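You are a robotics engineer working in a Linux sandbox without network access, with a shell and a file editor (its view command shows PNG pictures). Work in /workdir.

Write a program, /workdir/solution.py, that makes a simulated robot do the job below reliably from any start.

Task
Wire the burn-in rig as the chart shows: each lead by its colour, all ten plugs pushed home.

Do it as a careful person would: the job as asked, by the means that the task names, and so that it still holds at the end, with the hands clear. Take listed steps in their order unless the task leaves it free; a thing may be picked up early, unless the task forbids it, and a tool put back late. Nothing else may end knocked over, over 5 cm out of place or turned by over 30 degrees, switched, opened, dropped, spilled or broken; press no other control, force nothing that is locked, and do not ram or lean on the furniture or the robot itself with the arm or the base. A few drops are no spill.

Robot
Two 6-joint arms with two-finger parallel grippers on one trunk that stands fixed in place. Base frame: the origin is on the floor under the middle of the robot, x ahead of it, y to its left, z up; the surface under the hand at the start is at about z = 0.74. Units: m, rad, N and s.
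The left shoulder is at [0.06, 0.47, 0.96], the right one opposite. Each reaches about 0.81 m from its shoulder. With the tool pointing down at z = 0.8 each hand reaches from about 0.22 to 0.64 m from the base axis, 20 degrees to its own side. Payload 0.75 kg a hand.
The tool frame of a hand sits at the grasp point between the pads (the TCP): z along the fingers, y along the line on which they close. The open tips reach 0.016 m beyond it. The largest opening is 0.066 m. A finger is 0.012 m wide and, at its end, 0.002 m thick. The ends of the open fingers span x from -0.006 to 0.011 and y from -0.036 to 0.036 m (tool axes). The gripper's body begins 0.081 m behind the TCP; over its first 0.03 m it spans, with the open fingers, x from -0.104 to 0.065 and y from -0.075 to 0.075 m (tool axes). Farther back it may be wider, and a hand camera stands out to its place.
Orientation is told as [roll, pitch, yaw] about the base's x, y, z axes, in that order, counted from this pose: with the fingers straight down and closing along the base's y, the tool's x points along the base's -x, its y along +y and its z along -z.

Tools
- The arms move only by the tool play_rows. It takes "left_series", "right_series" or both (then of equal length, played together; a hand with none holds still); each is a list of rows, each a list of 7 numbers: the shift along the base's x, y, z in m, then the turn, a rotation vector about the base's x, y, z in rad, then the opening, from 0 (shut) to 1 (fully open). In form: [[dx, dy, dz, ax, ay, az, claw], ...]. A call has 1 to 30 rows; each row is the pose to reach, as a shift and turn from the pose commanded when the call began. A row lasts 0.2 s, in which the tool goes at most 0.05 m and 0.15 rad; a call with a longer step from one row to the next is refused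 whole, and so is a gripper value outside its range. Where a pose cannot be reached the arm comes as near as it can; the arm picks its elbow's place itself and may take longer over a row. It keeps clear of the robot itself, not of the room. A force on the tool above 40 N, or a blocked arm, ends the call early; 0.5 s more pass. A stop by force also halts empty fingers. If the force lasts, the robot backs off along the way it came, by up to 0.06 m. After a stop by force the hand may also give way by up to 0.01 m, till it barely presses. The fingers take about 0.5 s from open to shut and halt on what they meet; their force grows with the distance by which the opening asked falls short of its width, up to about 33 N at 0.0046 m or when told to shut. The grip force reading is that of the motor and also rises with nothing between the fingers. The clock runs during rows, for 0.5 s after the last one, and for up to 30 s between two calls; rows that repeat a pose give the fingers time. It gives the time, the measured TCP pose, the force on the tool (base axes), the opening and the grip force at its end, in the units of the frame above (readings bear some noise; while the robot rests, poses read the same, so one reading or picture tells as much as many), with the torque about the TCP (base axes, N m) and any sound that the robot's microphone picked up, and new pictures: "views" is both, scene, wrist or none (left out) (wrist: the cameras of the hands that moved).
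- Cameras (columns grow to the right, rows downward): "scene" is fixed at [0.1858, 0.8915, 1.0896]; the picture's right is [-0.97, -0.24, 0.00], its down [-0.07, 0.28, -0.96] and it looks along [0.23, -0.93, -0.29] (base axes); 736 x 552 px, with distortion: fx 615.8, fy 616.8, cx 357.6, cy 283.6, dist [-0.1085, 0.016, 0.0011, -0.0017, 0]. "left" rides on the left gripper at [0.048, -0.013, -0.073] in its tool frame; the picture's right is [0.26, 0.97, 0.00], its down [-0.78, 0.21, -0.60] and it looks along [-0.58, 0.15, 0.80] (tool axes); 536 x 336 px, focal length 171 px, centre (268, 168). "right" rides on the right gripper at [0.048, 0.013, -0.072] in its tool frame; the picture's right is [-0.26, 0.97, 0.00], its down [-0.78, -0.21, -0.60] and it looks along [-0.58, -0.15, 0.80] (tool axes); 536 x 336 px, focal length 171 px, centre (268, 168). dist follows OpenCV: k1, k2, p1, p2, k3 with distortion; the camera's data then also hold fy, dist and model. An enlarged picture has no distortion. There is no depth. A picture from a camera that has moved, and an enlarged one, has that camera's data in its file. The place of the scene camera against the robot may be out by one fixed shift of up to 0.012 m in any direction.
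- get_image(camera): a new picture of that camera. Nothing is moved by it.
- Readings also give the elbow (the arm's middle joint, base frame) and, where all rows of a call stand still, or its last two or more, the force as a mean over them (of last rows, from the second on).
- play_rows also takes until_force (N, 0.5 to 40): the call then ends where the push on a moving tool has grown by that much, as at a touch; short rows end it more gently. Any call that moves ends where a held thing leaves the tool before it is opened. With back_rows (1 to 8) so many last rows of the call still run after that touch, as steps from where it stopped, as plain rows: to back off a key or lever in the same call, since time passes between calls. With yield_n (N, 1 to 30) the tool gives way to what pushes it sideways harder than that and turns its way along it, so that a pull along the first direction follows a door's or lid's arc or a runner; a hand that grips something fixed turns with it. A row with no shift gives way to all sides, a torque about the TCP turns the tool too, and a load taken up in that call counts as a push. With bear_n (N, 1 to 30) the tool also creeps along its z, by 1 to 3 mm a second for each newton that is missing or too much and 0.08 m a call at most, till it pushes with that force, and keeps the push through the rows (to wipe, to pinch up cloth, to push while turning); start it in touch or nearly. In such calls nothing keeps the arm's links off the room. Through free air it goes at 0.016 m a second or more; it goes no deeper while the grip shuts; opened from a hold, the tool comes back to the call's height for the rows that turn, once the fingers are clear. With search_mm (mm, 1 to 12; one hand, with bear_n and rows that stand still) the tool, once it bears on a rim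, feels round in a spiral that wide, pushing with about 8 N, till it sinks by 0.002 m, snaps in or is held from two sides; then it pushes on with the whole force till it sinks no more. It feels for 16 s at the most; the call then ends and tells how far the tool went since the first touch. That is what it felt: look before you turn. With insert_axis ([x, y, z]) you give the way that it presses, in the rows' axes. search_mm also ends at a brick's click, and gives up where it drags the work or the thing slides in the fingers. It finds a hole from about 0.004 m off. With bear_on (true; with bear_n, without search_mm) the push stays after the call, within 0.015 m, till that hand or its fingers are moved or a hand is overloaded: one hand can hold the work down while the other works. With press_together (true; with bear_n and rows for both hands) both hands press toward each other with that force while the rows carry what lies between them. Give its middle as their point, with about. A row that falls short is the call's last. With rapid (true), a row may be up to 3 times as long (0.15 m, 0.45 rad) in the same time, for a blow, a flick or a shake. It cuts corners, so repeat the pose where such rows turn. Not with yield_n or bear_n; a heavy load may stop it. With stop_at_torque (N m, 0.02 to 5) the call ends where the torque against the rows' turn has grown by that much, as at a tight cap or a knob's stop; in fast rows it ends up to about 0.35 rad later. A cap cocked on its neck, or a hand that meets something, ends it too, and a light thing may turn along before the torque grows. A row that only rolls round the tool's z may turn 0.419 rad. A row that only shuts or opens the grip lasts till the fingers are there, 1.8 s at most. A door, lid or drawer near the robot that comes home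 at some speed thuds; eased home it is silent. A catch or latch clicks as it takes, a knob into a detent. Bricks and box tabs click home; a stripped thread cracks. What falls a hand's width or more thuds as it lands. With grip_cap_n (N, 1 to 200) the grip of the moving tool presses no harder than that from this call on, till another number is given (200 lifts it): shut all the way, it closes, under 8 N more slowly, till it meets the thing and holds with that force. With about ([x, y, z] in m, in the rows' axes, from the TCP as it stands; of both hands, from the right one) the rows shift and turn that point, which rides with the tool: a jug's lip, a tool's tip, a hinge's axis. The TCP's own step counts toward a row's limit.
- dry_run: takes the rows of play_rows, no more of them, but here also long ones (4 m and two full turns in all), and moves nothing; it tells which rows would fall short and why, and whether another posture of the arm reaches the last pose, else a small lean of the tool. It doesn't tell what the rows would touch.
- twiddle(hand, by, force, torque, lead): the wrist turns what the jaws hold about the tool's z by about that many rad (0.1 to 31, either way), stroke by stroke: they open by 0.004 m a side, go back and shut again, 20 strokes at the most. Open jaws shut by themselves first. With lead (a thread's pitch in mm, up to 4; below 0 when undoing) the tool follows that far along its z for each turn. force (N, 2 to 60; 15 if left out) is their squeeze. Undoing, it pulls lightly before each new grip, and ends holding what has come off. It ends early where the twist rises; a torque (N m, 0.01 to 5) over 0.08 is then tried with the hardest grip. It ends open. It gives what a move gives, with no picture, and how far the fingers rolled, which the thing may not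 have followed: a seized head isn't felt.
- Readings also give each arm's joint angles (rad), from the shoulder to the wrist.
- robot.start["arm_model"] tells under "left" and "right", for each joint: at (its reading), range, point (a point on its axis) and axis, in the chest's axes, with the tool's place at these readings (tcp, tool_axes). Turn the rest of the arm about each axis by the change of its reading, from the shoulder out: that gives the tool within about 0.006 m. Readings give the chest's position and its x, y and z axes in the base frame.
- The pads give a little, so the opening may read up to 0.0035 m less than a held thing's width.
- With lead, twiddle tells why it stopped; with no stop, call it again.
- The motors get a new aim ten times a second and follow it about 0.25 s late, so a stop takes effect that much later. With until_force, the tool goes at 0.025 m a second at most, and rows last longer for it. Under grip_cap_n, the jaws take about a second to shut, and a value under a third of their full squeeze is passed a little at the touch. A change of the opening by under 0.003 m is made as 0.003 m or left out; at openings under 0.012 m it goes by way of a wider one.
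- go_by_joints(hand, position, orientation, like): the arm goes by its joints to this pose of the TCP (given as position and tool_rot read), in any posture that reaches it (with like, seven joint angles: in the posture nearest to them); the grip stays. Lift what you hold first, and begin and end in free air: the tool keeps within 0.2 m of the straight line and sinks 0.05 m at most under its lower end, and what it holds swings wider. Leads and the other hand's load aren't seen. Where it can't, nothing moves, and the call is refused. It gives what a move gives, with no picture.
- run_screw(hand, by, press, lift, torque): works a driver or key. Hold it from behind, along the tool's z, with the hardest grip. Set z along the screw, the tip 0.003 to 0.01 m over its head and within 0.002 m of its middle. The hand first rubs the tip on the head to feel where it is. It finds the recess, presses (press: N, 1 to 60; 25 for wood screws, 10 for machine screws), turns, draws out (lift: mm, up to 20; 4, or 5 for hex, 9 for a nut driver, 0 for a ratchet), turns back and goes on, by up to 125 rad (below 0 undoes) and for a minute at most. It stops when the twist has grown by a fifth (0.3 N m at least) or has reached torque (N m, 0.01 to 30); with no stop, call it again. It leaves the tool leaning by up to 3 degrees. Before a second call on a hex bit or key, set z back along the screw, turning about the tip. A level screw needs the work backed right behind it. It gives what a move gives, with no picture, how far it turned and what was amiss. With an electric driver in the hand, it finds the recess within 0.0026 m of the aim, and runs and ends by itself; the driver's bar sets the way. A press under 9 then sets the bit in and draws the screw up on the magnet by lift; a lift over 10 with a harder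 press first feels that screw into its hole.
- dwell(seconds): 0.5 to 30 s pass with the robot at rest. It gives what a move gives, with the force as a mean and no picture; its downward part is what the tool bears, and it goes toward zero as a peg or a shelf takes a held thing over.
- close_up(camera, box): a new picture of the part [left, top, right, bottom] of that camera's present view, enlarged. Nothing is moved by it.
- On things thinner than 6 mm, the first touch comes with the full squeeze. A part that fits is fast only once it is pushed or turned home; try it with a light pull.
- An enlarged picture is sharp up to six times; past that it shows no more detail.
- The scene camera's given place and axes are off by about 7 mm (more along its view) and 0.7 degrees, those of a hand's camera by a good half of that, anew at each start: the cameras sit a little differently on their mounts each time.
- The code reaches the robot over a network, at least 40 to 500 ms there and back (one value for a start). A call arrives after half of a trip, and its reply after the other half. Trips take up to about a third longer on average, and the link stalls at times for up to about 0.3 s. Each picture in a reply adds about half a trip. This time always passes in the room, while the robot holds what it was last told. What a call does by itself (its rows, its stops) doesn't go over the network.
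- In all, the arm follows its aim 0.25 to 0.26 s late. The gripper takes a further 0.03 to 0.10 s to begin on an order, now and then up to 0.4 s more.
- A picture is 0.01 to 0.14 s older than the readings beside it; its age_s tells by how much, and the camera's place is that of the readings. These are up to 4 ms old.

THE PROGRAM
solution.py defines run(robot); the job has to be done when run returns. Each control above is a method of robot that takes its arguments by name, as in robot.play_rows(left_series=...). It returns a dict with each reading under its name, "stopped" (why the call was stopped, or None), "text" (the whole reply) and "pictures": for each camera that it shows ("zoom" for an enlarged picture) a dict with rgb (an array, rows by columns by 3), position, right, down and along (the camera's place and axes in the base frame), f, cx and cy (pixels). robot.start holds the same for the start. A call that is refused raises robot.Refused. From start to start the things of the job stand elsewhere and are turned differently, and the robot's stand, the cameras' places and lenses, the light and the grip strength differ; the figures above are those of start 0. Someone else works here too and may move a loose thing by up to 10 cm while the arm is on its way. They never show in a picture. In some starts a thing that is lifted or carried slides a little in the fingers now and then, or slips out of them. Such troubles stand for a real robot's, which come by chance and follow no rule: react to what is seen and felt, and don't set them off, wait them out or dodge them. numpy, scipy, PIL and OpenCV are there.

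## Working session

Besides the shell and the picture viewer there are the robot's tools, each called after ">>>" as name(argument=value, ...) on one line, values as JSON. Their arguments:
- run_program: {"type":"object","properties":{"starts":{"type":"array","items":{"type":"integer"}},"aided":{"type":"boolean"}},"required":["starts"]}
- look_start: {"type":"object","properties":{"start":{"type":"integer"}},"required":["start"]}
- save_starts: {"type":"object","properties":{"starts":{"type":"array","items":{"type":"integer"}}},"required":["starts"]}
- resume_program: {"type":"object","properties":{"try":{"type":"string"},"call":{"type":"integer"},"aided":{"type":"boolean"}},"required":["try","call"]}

Start 0 reads:
time: 0.0
left_position: [0.3193, 0.1527, 1.0478]
left_tool_rot: [0.017, 0.012, -0.002]
left_wrist_force: [1.0, 0.3, -0.6]
left_moment: [-0.03, 0.0, -0.02]
left_finger_gap: 0.0659
left_finger_force: 0.0
left_joint angles: [0.887, 0.187, 0.0, 1.37, 0.0, 1.606, 0.883]
left_elbow: [0.1318, 0.3821, 1.244]
right_position: [0.2718, -0.0964, 1.0586]
right_tool_rot: [-0.017, 0.012, 0.005]
right_wrist_force: [1.0, 0.8, -0.7]
right_moment: [-0.02, -0.01, -0.02]
right_finger_gap: 0.0659
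right_finger_force: 0.1
right_joint angles: [1.054, 0.26, 0.0, 1.232, 0.002, 1.67, 1.049]
right_elbow: [0.127, -0.353, 1.235]
chest position: [0.0001, 0.0001, 0.9601]
chest axes: [[1.0, 0.0004, 0.0], [-0.0004, 1.0, 0.0], [0.0, 0.0, 1.0]]
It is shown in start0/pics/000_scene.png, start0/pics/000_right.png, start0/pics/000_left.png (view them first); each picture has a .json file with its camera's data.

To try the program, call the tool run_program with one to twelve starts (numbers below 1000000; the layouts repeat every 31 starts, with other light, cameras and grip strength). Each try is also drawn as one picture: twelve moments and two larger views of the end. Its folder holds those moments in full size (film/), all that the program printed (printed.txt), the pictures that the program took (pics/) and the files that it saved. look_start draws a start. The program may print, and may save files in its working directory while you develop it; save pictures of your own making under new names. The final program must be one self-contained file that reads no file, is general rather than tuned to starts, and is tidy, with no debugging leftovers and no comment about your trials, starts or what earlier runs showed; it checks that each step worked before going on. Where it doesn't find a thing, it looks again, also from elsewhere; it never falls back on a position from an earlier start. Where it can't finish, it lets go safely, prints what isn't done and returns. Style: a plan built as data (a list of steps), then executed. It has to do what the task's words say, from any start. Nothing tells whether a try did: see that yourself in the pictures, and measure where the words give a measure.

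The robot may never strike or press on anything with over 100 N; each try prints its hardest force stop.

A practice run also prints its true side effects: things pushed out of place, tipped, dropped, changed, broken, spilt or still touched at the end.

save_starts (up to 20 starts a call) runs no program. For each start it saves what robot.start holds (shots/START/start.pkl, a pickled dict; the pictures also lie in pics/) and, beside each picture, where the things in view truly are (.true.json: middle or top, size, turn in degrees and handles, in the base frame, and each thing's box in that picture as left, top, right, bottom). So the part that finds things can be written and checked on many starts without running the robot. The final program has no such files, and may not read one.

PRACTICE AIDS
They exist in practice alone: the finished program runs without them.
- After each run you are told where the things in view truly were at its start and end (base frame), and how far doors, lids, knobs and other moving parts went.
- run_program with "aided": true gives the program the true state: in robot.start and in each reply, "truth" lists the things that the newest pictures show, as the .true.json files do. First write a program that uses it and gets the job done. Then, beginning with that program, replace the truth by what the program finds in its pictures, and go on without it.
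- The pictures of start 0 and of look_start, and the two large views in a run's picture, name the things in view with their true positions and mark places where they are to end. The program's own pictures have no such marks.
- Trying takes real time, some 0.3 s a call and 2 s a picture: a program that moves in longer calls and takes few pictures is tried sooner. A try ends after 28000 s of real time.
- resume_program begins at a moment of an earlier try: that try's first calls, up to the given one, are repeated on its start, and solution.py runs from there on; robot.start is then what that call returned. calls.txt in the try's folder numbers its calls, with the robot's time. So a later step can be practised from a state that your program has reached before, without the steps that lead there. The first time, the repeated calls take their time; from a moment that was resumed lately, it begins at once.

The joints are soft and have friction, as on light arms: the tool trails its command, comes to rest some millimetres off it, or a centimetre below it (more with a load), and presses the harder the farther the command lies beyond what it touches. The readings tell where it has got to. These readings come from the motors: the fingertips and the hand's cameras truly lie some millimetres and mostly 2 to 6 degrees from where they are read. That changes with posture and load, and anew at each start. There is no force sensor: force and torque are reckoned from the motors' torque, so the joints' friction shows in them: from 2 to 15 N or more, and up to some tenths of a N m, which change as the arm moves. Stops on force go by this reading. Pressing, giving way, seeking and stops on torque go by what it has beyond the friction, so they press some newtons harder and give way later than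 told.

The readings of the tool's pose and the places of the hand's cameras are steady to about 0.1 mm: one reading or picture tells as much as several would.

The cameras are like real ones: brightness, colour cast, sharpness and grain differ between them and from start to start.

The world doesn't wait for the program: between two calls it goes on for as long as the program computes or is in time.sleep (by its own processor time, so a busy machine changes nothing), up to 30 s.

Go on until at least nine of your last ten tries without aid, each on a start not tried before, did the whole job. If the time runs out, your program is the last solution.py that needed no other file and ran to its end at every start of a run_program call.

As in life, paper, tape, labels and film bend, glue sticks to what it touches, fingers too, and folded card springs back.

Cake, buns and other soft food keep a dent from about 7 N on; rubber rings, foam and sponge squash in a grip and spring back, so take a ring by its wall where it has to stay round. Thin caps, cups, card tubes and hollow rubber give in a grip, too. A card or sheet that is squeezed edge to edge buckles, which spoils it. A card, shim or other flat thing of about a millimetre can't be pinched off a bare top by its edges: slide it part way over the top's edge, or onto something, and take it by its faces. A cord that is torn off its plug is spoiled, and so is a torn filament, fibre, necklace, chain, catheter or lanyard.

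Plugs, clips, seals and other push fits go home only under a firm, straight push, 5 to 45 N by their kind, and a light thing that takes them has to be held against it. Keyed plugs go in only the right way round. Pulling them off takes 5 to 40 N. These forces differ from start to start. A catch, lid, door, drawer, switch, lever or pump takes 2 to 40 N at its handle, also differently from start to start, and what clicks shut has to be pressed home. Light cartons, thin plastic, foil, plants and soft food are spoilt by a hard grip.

```bash
cd /workdir; ls -laR . | head -50; cat start0/pics/*.json; nproc; free -g; python3 -V; pip list 2>/dev/null | head -50
```

```text
.:
total 16
drwxr-xr-x  4 agent agent 4096 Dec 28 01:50 .
drwxr-xr-x 22 root  root  4096 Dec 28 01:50 ..
drwxr-xr-x  2 agent agent 4096 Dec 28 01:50 pics
drwxr-xr-x  3 agent agent 4096 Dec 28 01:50 start0

./pics:
total 8
drwxr-xr-x 2 agent agent 4096 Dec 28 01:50 .
drwxr-xr-x 4 agent agent 4096 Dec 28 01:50 ..

./start0:
total 12
drwxr-xr-x 3 agent agent 4096 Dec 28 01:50 .
drwxr-xr-x 4 agent agent 4096 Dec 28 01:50 ..
drwxr-xr-x 2 agent agent 4096 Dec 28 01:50 pics

./start0/pics:
total 1208
drwxr-xr-x 2 agent agent   4096 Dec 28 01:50 .
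drwxr-xr-x 3 agent agent   4096 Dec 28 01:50 ..
-rw-r--r-- 1 agent agent    197 Jan  1  1970 000_left.json
-rw-r--r-- 1 agent agent 256337 Jan  1  1970 000_left.png
-rw-r--r-- 1 agent agent    199 Jan  1  1970 000_right.json
-rw-r--r-- 1 agent agent 288224 Jan  1  1970 000_right.png
-rw-r--r-- 1 agent agent    277 Jan  1  1970 000_scene.json
-rw-r--r-- 1 agent agent 666815 Jan  1  1970 000_scene.png
{"position": [0.2711, 0.1389, 1.1209], "right": [-0.2557, 0.9665, 0.0194], "down": [0.783, 0.1952, 0.5905], "along": [0.5671, 0.1662, -0.8067], "f": 170.8, "cx": 268.0, "cy": 168.0, "age_s": 0.022}{"position": [0.2239, -0.0812, 1.1322], "right": [0.2494, 0.9682, -0.0196], "down": [0.7836, -0.1898, 0.5916], "along": [0.569, -0.1629, -0.806], "f": 170.8, "cx": 268.0, "cy": 168.0, "age_s": 0.031}{"position": [0.1858, 0.8915, 1.0896], "right": [-0.9714, -0.2375, 0.0], "down": [-0.0685, 0.2801, -0.9575], "along": [0.2274, -0.9301, -0.2883], "f": 615.8, "cx": 357.6, "cy": 283.6, "fy": 616.8, "dist": [-0.1085, 0.016, 0.0011, -0.0017, 0], "model": "radial", "age_s": 0.027}2
               total        used        free      shared  buff/cache   available
Mem:               3           0           3           0           0           3
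Swap:              0           0           0
Python 3.13.15
```

View /workdir/start0/pics/000_scene.png

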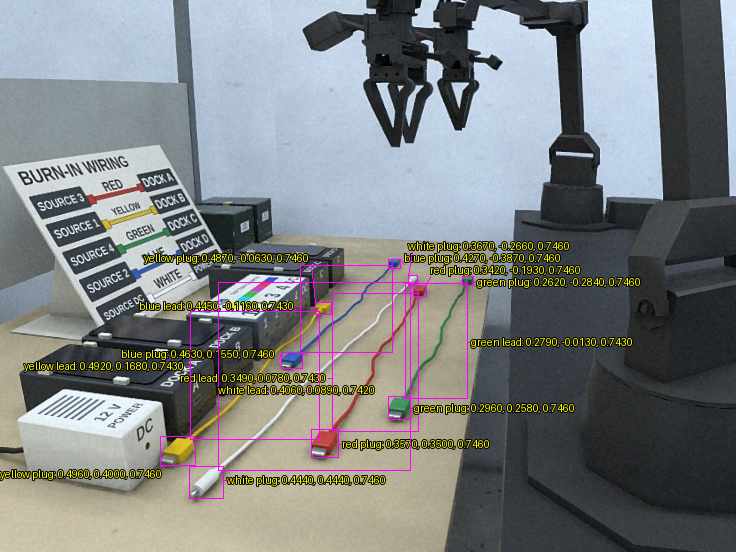

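View /workdir/start0/pics/000_left.png

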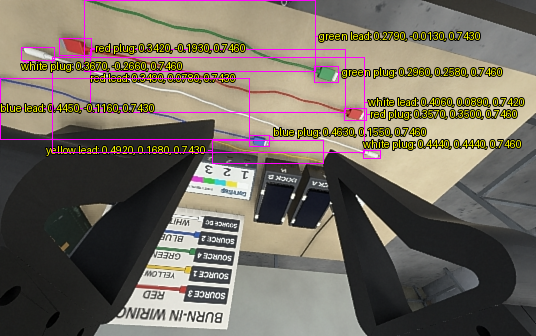

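View /workdir/start0/pics/000_right.png

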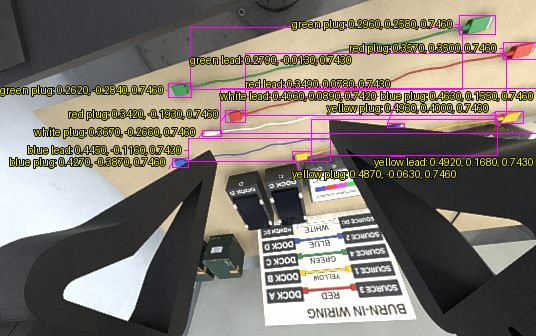

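>>> save_starts(starts=[0,1,2,3,4,5,6,7,8,9,10,11,12,13,14,15])

```text
shots/0: start.pkl, pics/000_scene.true.json, pics/000_right.true.json, pics/000_left.true.json
shots/1: start.pkl, pics/000_scene.true.json, pics/000_right.true.json, pics/000_left.true.json
shots/2: start.pkl, pics/000_scene.true.json, pics/000_right.true.json, pics/000_left.true.json
shots/3: start.pkl, pics/000_scene.true.json, pics/000_right.true.json, pics/000_left.true.json
shots/4: start.pkl, pics/000_scene.true.json, pics/000_right.true.json, pics/000_left.true.json
shots/5: start.pkl, pics/000_scene.true.json, pics/000_right.true.json, pics/000_left.true.json
shots/6: start.pkl, pics/000_scene.true.json, pics/000_right.true.json, pics/000_left.true.json
shots/7: start.pkl, pics/000_scene.true.json, pics/000_right.true.json, pics/000_left.true.json
shots/8: start.pkl, pics/000_scene.true.json, pics/000_right.true.json, pics/000_left.true.json
shots/9: start.pkl, pics/000_scene.true.json, pics/000_right.true.json, pics/000_left.true.json
shots/10: start.pkl, pics/000_scene.true.json, pics/000_right.true.json, pics/000_left.true.json
shots/11: start.pkl, pics/000_scene.true.json, pics/000_right.true.json, pics/000_left.true.json
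shots/12: start.pkl, pics/000_scene.true.json, pics/000_right.true.json, pics/000_left.true.json
shots/13: start.pkl, pics/000_scene.true.json, pics/000_right.true.json, pics/000_left.true.json
shots/14: start.pkl, pics/000_scene.true.json, pics/000_right.true.json, pics/000_left.true.json
shots/15: start.pkl, pics/000_scene.true.json, pics/000_right.true.json, pics/000_left.true.json
```

>>> look_start(start=1)

```text
time: 0.0
left_position: [0.3894, 0.1489, 0.9709]
left_tool_rot: [0.017, 0.018, -0.003]
left_wrist_force: [-0.1, 0.9, -0.6]
left_moment: [0.04, 0.0, 0.02]
left_finger_gap: 0.0659
left_finger_force: 0.1
left_joint angles: [0.773, 0.386, 0.0, 1.333, 0.0, 1.447, 0.768]
left_elbow: [0.18, 0.3529, 1.2152]
right_position: [0.3743, -0.1847, 1.0099]
right_tool_rot: [-0.014, 0.016, 0.005]
right_wrist_force: [0.3, 0.4, 0.3]
right_moment: [0.0, 0.01, -0.01]
right_finger_gap: 0.0659
right_finger_force: 0.1
right_joint angles: [0.737, 0.243, 0.0, 1.419, 0.0, 1.503, 0.731]
right_elbow: [0.156, -0.3831, 1.2369]
chest position: [0.0, 0.0001, 0.9601]
chest axes: [[1.0, 0.0, 0.0], [0.0, 1.0, 0.0], [0.0, 0.0, 1.0]]
pictures: runs/002_start1/pics/000_scene.png, runs/002_start1/pics/000_right.png, runs/002_start1/pics/000_left.png
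```

>>> save_starts(starts=[16,17,18,19,20,21,22,23,24,25,26,27,28,29,30])

```text
shots/16: start.pkl, pics/000_scene.true.json, pics/000_right.true.json, pics/000_left.true.json
shots/17: start.pkl, pics/000_scene.true.json, pics/000_right.true.json, pics/000_left.true.json
shots/18: start.pkl, pics/000_scene.true.json, pics/000_right.true.json, pics/000_left.true.json
shots/19: start.pkl, pics/000_scene.true.json, pics/000_right.true.json, pics/000_left.true.json
shots/20: start.pkl, pics/000_scene.true.json, pics/000_right.true.json, pics/000_left.true.json
shots/21: start.pkl, pics/000_scene.true.json, pics/000_right.true.json, pics/000_left.true.json
shots/22: start.pkl, pics/000_scene.true.json, pics/000_right.true.json, pics/000_left.true.json
shots/23: start.pkl, pics/000_scene.true.json, pics/000_right.true.json, pics/000_left.true.json
shots/24: start.pkl, pics/000_scene.true.json, pics/000_right.true.json, pics/000_left.true.json
shots/25: start.pkl, pics/000_scene.true.json, pics/000_right.true.json, pics/000_left.true.json
shots/26: start.pkl, pics/000_scene.true.json, pics/000_right.true.json, pics/000_left.true.json
shots/27: start.pkl, pics/000_scene.true.json, pics/000_right.true.json, pics/000_left.true.json
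shots/28: start.pkl, pics/000_scene.true.json, pics/000_right.true.json, pics/000_left.true.json
shots/29: start.pkl, pics/000_scene.true.json, pics/000_right.true.json, pics/000_left.true.json
shots/30: start.pkl, pics/000_scene.true.json, pics/000_right.true.json, pics/000_left.true.json
```

```bash
cd /workdir; ls -R shots/0; cat shots/0/pics/000_scene.true.json; echo; python3 -c "
import pickle
d=pickle.load(open('shots/0/start.pkl','rb'))
for k,v in d.items():
    if k=='pictures':
        for c,p in v.items(): print(c,{a:(b if a!='rgb' else b.shape) for a,b in p.items()})
    else: print(k,':',v)
"; python3 -c "
import numpy, scipy, cv2, PIL; print(numpy.__version__, scipy.__version__, cv2.__version__, PIL.__version__)"; python3 -c "import matplotlib; print(matplotlib.__version__)"; python3 -c "import mujoco"; python3 -c "import torch"; which gcc g++; fc-list | head
```

```text
shots/0:
pics
start.pkl

shots/0/pics:
000_left.json
000_left.png
000_left.true.json
000_right.json
000_right.png
000_right.true.json
000_scene.json
000_scene.png
000_scene.true.json
{"time_s": 0.0, "things": [{"name": "red lead", "centre": [0.349, 0.078, 0.743], "corners": [[0.343, -0.172, 0.746], [0.343, -0.172, 0.746], [0.356, 0.328, 0.746], [0.356, 0.328, 0.746]], "top_z": 0.746, "box": [332, 293, 418, 431]}, {"name": "red plug", "centre": [0.357, 0.35, 0.746], "size": [0.02, 0.012, 0.047], "yaw": -1.0, "tilt": 90, "foot_top_z": [0.74, 0.752], "box": [311, 429, 338, 457]}, {"name": "red plug", "centre": [0.342, -0.193, 0.746], "size": [0.02, 0.012, 0.047], "yaw": 179.0, "tilt": 90, "foot_top_z": [0.74, 0.752], "box": [413, 285, 426, 296]}, {"name": "yellow lead", "centre": [0.492, 0.168, 0.743], "corners": [[0.496, 0.378, 0.746], [0.488, -0.041, 0.746], [0.488, -0.041, 0.746], [0.496,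 0.378, 0.746]], "top_z": 0.746, "box": [190, 311, 319, 439]}, {"name": "yellow plug", "centre": [0.496, 0.4, 0.746], "size": [0.02, 0.012, 0.047], "yaw": -1.0, "tilt": 90, "foot_top_z": [0.74, 0.752], "box": [160, 436, 195, 465]}, {"name": "yellow plug", "centre": [0.487, -0.063, 0.746], "size": [0.02, 0.012, 0.047], "yaw": 179.0, "tilt": 90, "foot_top_z": [0.74, 0.752], "box": [315, 302, 331, 314]}, {"name": "green lead", "centre": [0.279, -0.013, 0.743], "corners": [[0.263, -0.263, 0.746], [0.263, -0.263, 0.746], [0.294, 0.236, 0.746], [0.294, 0.236, 0.746]], "top_z": 0.746, "box": [405, 283, 467, 398]}, {"name": "green plug", "centre": [0.296, 0.258, 0.746], "size": [0.02, 0.012, 0.047], "yaw": -4.0, "tilt": 90, "foot_top_z": [0.74, 0.752], "box": [388, 396, 410, 419]}, {"name": "green plug", "centre": [0.262, -0.284, 0.746], "size": [0.02, 0.012, 0.047], "yaw": 176.0, "tilt": 90, "foot_top_z": [0.74, 0.752], "box": [462, 276, 473, 285]}, {"name": "blue lead", "centre": [0.445, -0.116, 0.743], "corners": [[0.428, -0.365, 0.746], [0.428, -0.365, 0.746], [0.462, 0.134, 0.746], [0.462, 0.134, 0.746]], "top_z": 0.746, "box": [300, 265, 392, 352]}, {"name": "blue plug", "centre": [0.463, 0.155, 0.746], "size": [0.02, 0.012, 0.047], "yaw": -4.0, "tilt": 90, "foot_top_z": [0.74, 0.752], "box": [281, 352, 302, 368]}, {"name": "blue plug", "centre": [0.427, -0.387, 0.746], "size": [0.02, 0.012, 0.047], "yaw": 176.0, "tilt": 90, "foot_top_z": [0.74, 0.752], "box": [388, 259, 400, 268]}, {"name": "white lead", "centre": [0.406, 0.089, 0.742], "corners": [[0.37, -0.244, 0.746], [0.37, -0.244, 0.746], [0.441, 0.422, 0.746], [0.441, 0.422, 0.746]], "top_z": 0.746, "box": [218, 282, 410, 470]}, {"name": "white plug", "centre": [0.444, 0.444, 0.746], "size": [0.012, 0.012, 0.048], "yaw":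 -6.0, "tilt": 90, "foot_top_z": [0.74, 0.752], "box": [189, 466, 223, 498]}, {"name": "white plug", "centre": [0.367, -0.266, 0.746], "size": [0.012, 0.012, 0.048], "yaw": 174.0, "tilt": 90, "foot_top_z": [0.74, 0.752], "box": [408, 275, 417, 285]}]}
stopped : None
text : time: 0.0
left_position: [0.3193, 0.1527, 1.0478]
left_tool_rot: [0.017, 0.012, -0.002]
left_wrist_force: [1.0, 0.3, -0.6]
left_moment: [-0.03, 0.0, -0.02]
left_finger_gap: 0.0659
left_finger_force: 0.0
left_joint angles: [0.887, 0.187, 0.0, 1.37, 0.0, 1.606, 0.883]
left_elbow: [0.1318, 0.3821, 1.244]
right_position: [0.2718, -0.0964, 1.0586]
right_tool_rot: [-0.017, 0.012, 0.005]
right_wrist_force: [1.0, 0.8, -0.7]
right_moment: [-0.02, -0.01, -0.02]
right_finger_gap: 0.0659
right_finger_force: 0.1
right_joint angles: [1.054, 0.26, 0.0, 1.232, 0.002, 1.67, 1.049]
right_elbow: [0.127, -0.353, 1.235]
chest position: [0.0001, 0.0001, 0.9601]
chest axes: [[1.0, 0.0004, 0.0], [-0.0004, 1.0, 0.0], [0.0, 0.0, 1.0]]
time : 0.0
left_position : [0.3193, 0.1527, 1.0478]
left_tool_rot : [0.017, 0.012, -0.002]
left_wrist_force : [1.0, 0.3, -0.6]
left_moment : [-0.03, 0.0, -0.02]
left_finger_gap : 0.0659
left_finger_force : 0.0
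left_joint angles : [0.887, 0.187, 0.0, 1.37, 0.0, 1.606, 0.883]
left_elbow : [0.1318, 0.3821, 1.244]
right_position : [0.2718, -0.0964, 1.0586]
right_tool_rot : [-0.017, 0.012, 0.005]
right_wrist_force : [1.0, 0.8, -0.7]
right_moment : [-0.02, -0.01, -0.02]
right_finger_gap : 0.0659
right_finger_force : 0.1
right_joint angles : [1.054, 0.26, 0.0, 1.232, 0.002, 1.67, 1.049]
right_elbow : [0.127, -0.353, 1.235]
chest position : [0.0001, 0.0001, 0.9601]
chest axes : [[1.0, 0.0004, 0.0], [-0.0004, 1.0, 0.0], [0.0, 0.0, 1.0]]
scene {'position': array([0.1858, 0.8915, 1.0896]), 'right': array([-0.9714, -0.2375,  0.    ]), 'down': array([-0.0685,  0.2801, -0.9575]), 'along': array([ 0.2274, -0.9301, -0.2883]), 'f': 615.8, 'cx': 357.6, 'cy': 283.6, 'fy': 616.8, 'dist': array([-0.1085,  0.016 ,  0.0011, -0.0017,  0.    ]), 'model': 'radial', 'age_s': 0.027, 'rgb': (552, 736, 3)}
right {'position': array([ 0.2239, -0.0812,  1.1322]), 'right': array([ 0.2494,  0.9682, -0.0196]), 'down': array([ 0.7836, -0.1898,  0.5916]), 'along': array([ 0.569 , -0.1629, -0.806 ]), 'f': 170.8, 'cx': 268.0, 'cy': 168.0, 'age_s': 0.031, 'rgb': (336, 536, 3)}
left {'position': array([0.2711, 0.1389, 1.1209]), 'right': array([-0.2557,  0.9665,  0.0194]), 'down': array([0.783 , 0.1952, 0.5905]), 'along': array([ 0.5671,  0.1662, -0.8067]), 'f': 170.8, 'cx': 268.0, 'cy': 168.0, 'age_s': 0.022, 'rgb': (336, 536, 3)}
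arm_model : {'left': {'at': [0.8861, 0.1871, 0.0, 1.37096, 0.0, 1.60518, 0.88331], 'range': [[-3.05433, 3.05433], [-1.81514, 1.22173], [0.0, 0.0], [0.03491, 3.10669], [-3.05433, 3.05433], [-1.8326, 2.19911], [-3.05433, 3.05433]], 'point': [[0.06, 0.47, -0.048], [0.06, 0.47, 0.0], [0.06, 0.47, 0.0], [0.1323, 0.3815, 0.2837], [0.2588, 0.2266, 0.2862], [0.322, 0.1491, 0.2875], [0.3206, 0.1509, 0.1828]], 'axis': [[0.0, 0.0, -1.0], [0.7746, 0.6325, 0.0], [0.0, 0.0, 0.0], [0.7746, 0.6325, 0.0], [-0.6324, 0.7745, -0.0128], [0.7746, 0.6325, 0.0], [0.0137, -0.0167, 0.9998]], 'slides': [False, False, False, False, False, False, False], 'tcp': [0.3194, 0.1525, 0.0878], 'tool_axes': [[-0.9999, 0.0019, 0.013], [0.0021, 0.9999, 0.0167], [-0.0129, 0.0167, -0.9998]]}, 'right': {'at': [1.05383, 0.25918, 0.0, 1.23273, 0.00227, 1.67098, 1.04859], 'range': [[-3.05433, 3.05433], [-1.81514, 1.22173], [0.0, 0.0], [0.03491, 3.10669], [-3.05433, 3.05433], [-1.8326, 2.19911], [-3.05433, 3.05433]], 'point': [[0.06, -0.47, -0.0481], [0.06, -0.47, 0.0], [0.06, -0.47, 0.0], [0.1264, -0.3531, 0.2747], [0.225, -0.1798, 0.2905], [0.2742, -0.0931, 0.2983], [0.2729, -0.0949, 0.1936]], 'axis': [[0.0, 0.0, 1.0], [-0.8694, 0.4942, 0.0], [0.0, 0.0, 0.0], [-0.8694, 0.4942, 0.0], [0.4927, 0.8667, 0.0787], [-0.8694, 0.494, 0.0022], [-0.0124, -0.0175, -0.9998]], 'slides': [False, False, False, False, False, False, False], 'tcp': [0.2718, -0.0966, 0.0986], 'tool_axes': [[-0.9999, -0.0046, 0.0117], [-0.0048, 0.9998, -0.0174], [-0.0116, -0.0174, -0.9998]]}}
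2.3.5 1.16.1 4.12.0 12.3.0Traceback (most recent call last):
  File "<string>", line 1, in <module>
    import matplotlib; print(matplotlib.__version__)
    ^^^^^^^^^^^^^^^^^
ModuleNotFoundError: No module named 'matplotlib'
Traceback (most recent call last):
  File "<string>", line 1, in <module>
    import torch
ModuleNotFoundError: No module named 'torch'
which: no gcc in (/usr/local/sbin:/usr/local/bin:/usr/sbin:/usr/bin:/sbin:/bin)
which: no g++ in (/usr/local/sbin:/usr/local/bin:/usr/sbin:/usr/bin:/sbin:/bin)
bash: fc-list: command not found
```

View /workdir/runs/002_start1/pics/000_scene.png

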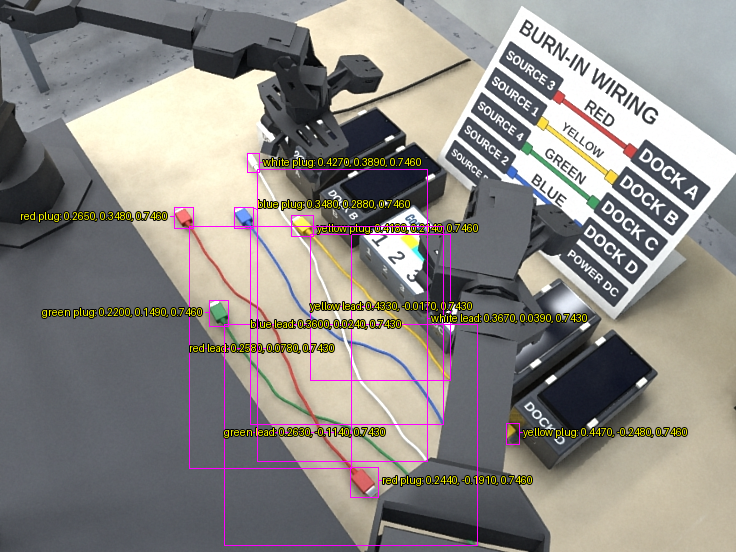

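```bash
cd /workdir; mkdir -p tools v; cat > tools/mont.py <<'E'
import sys, cv2, numpy as np
def mont(ims, cols, out, scale=1.0, labels=None):
    ims=[cv2.imread(i) if isinstance(i,str) else i for i in ims]
    ims=[cv2.resize(i,None,fx=scale,fy=scale,interpolation=cv2.INTER_AREA if scale<1 else cv2.INTER_CUBIC) if scale!=1 else i.copy() for i in ims]
    h=max(i.shape[0] for i in ims); w=max(i.shape[1] for i in ims)
    rows=(len(ims)+cols-1)//cols
    M=np.zeros((rows*h,cols*w,3),np.uint8)
    for k,i in enumerate(ims):
        if i.ndim==2: i=cv2.cvtColor(i,cv2.COLOR_GRAY2BGR)
        if labels: cv2.putText(i,str(labels[k]),(4,16),0,0.55,(0,0,255),2)
        M[k//cols*h:k//cols*h+i.shape[0],k%cols*w:k%cols*w+i.shape[1]]=i
    cv2.imwrite(out,M)
if __name__=='__main__':
    mont(sys.argv[4:],int(sys.argv[2]),sys.argv[1],float(sys.argv[3]),[s.split('/')[-1][:-4] for s in sys.argv[4:]])
E
python3 -c "
import sys; sys.path.insert(0,'tools')
from mont import mont
for j in range(3):
    r=list(range(j*12,min(31,j*12+12)))
    mont([f'shots/{s}/pics/000_scene.png' for s in r],4,f'v/sc{j}.png',0.68,r)
"
```

```text
(no output)
```

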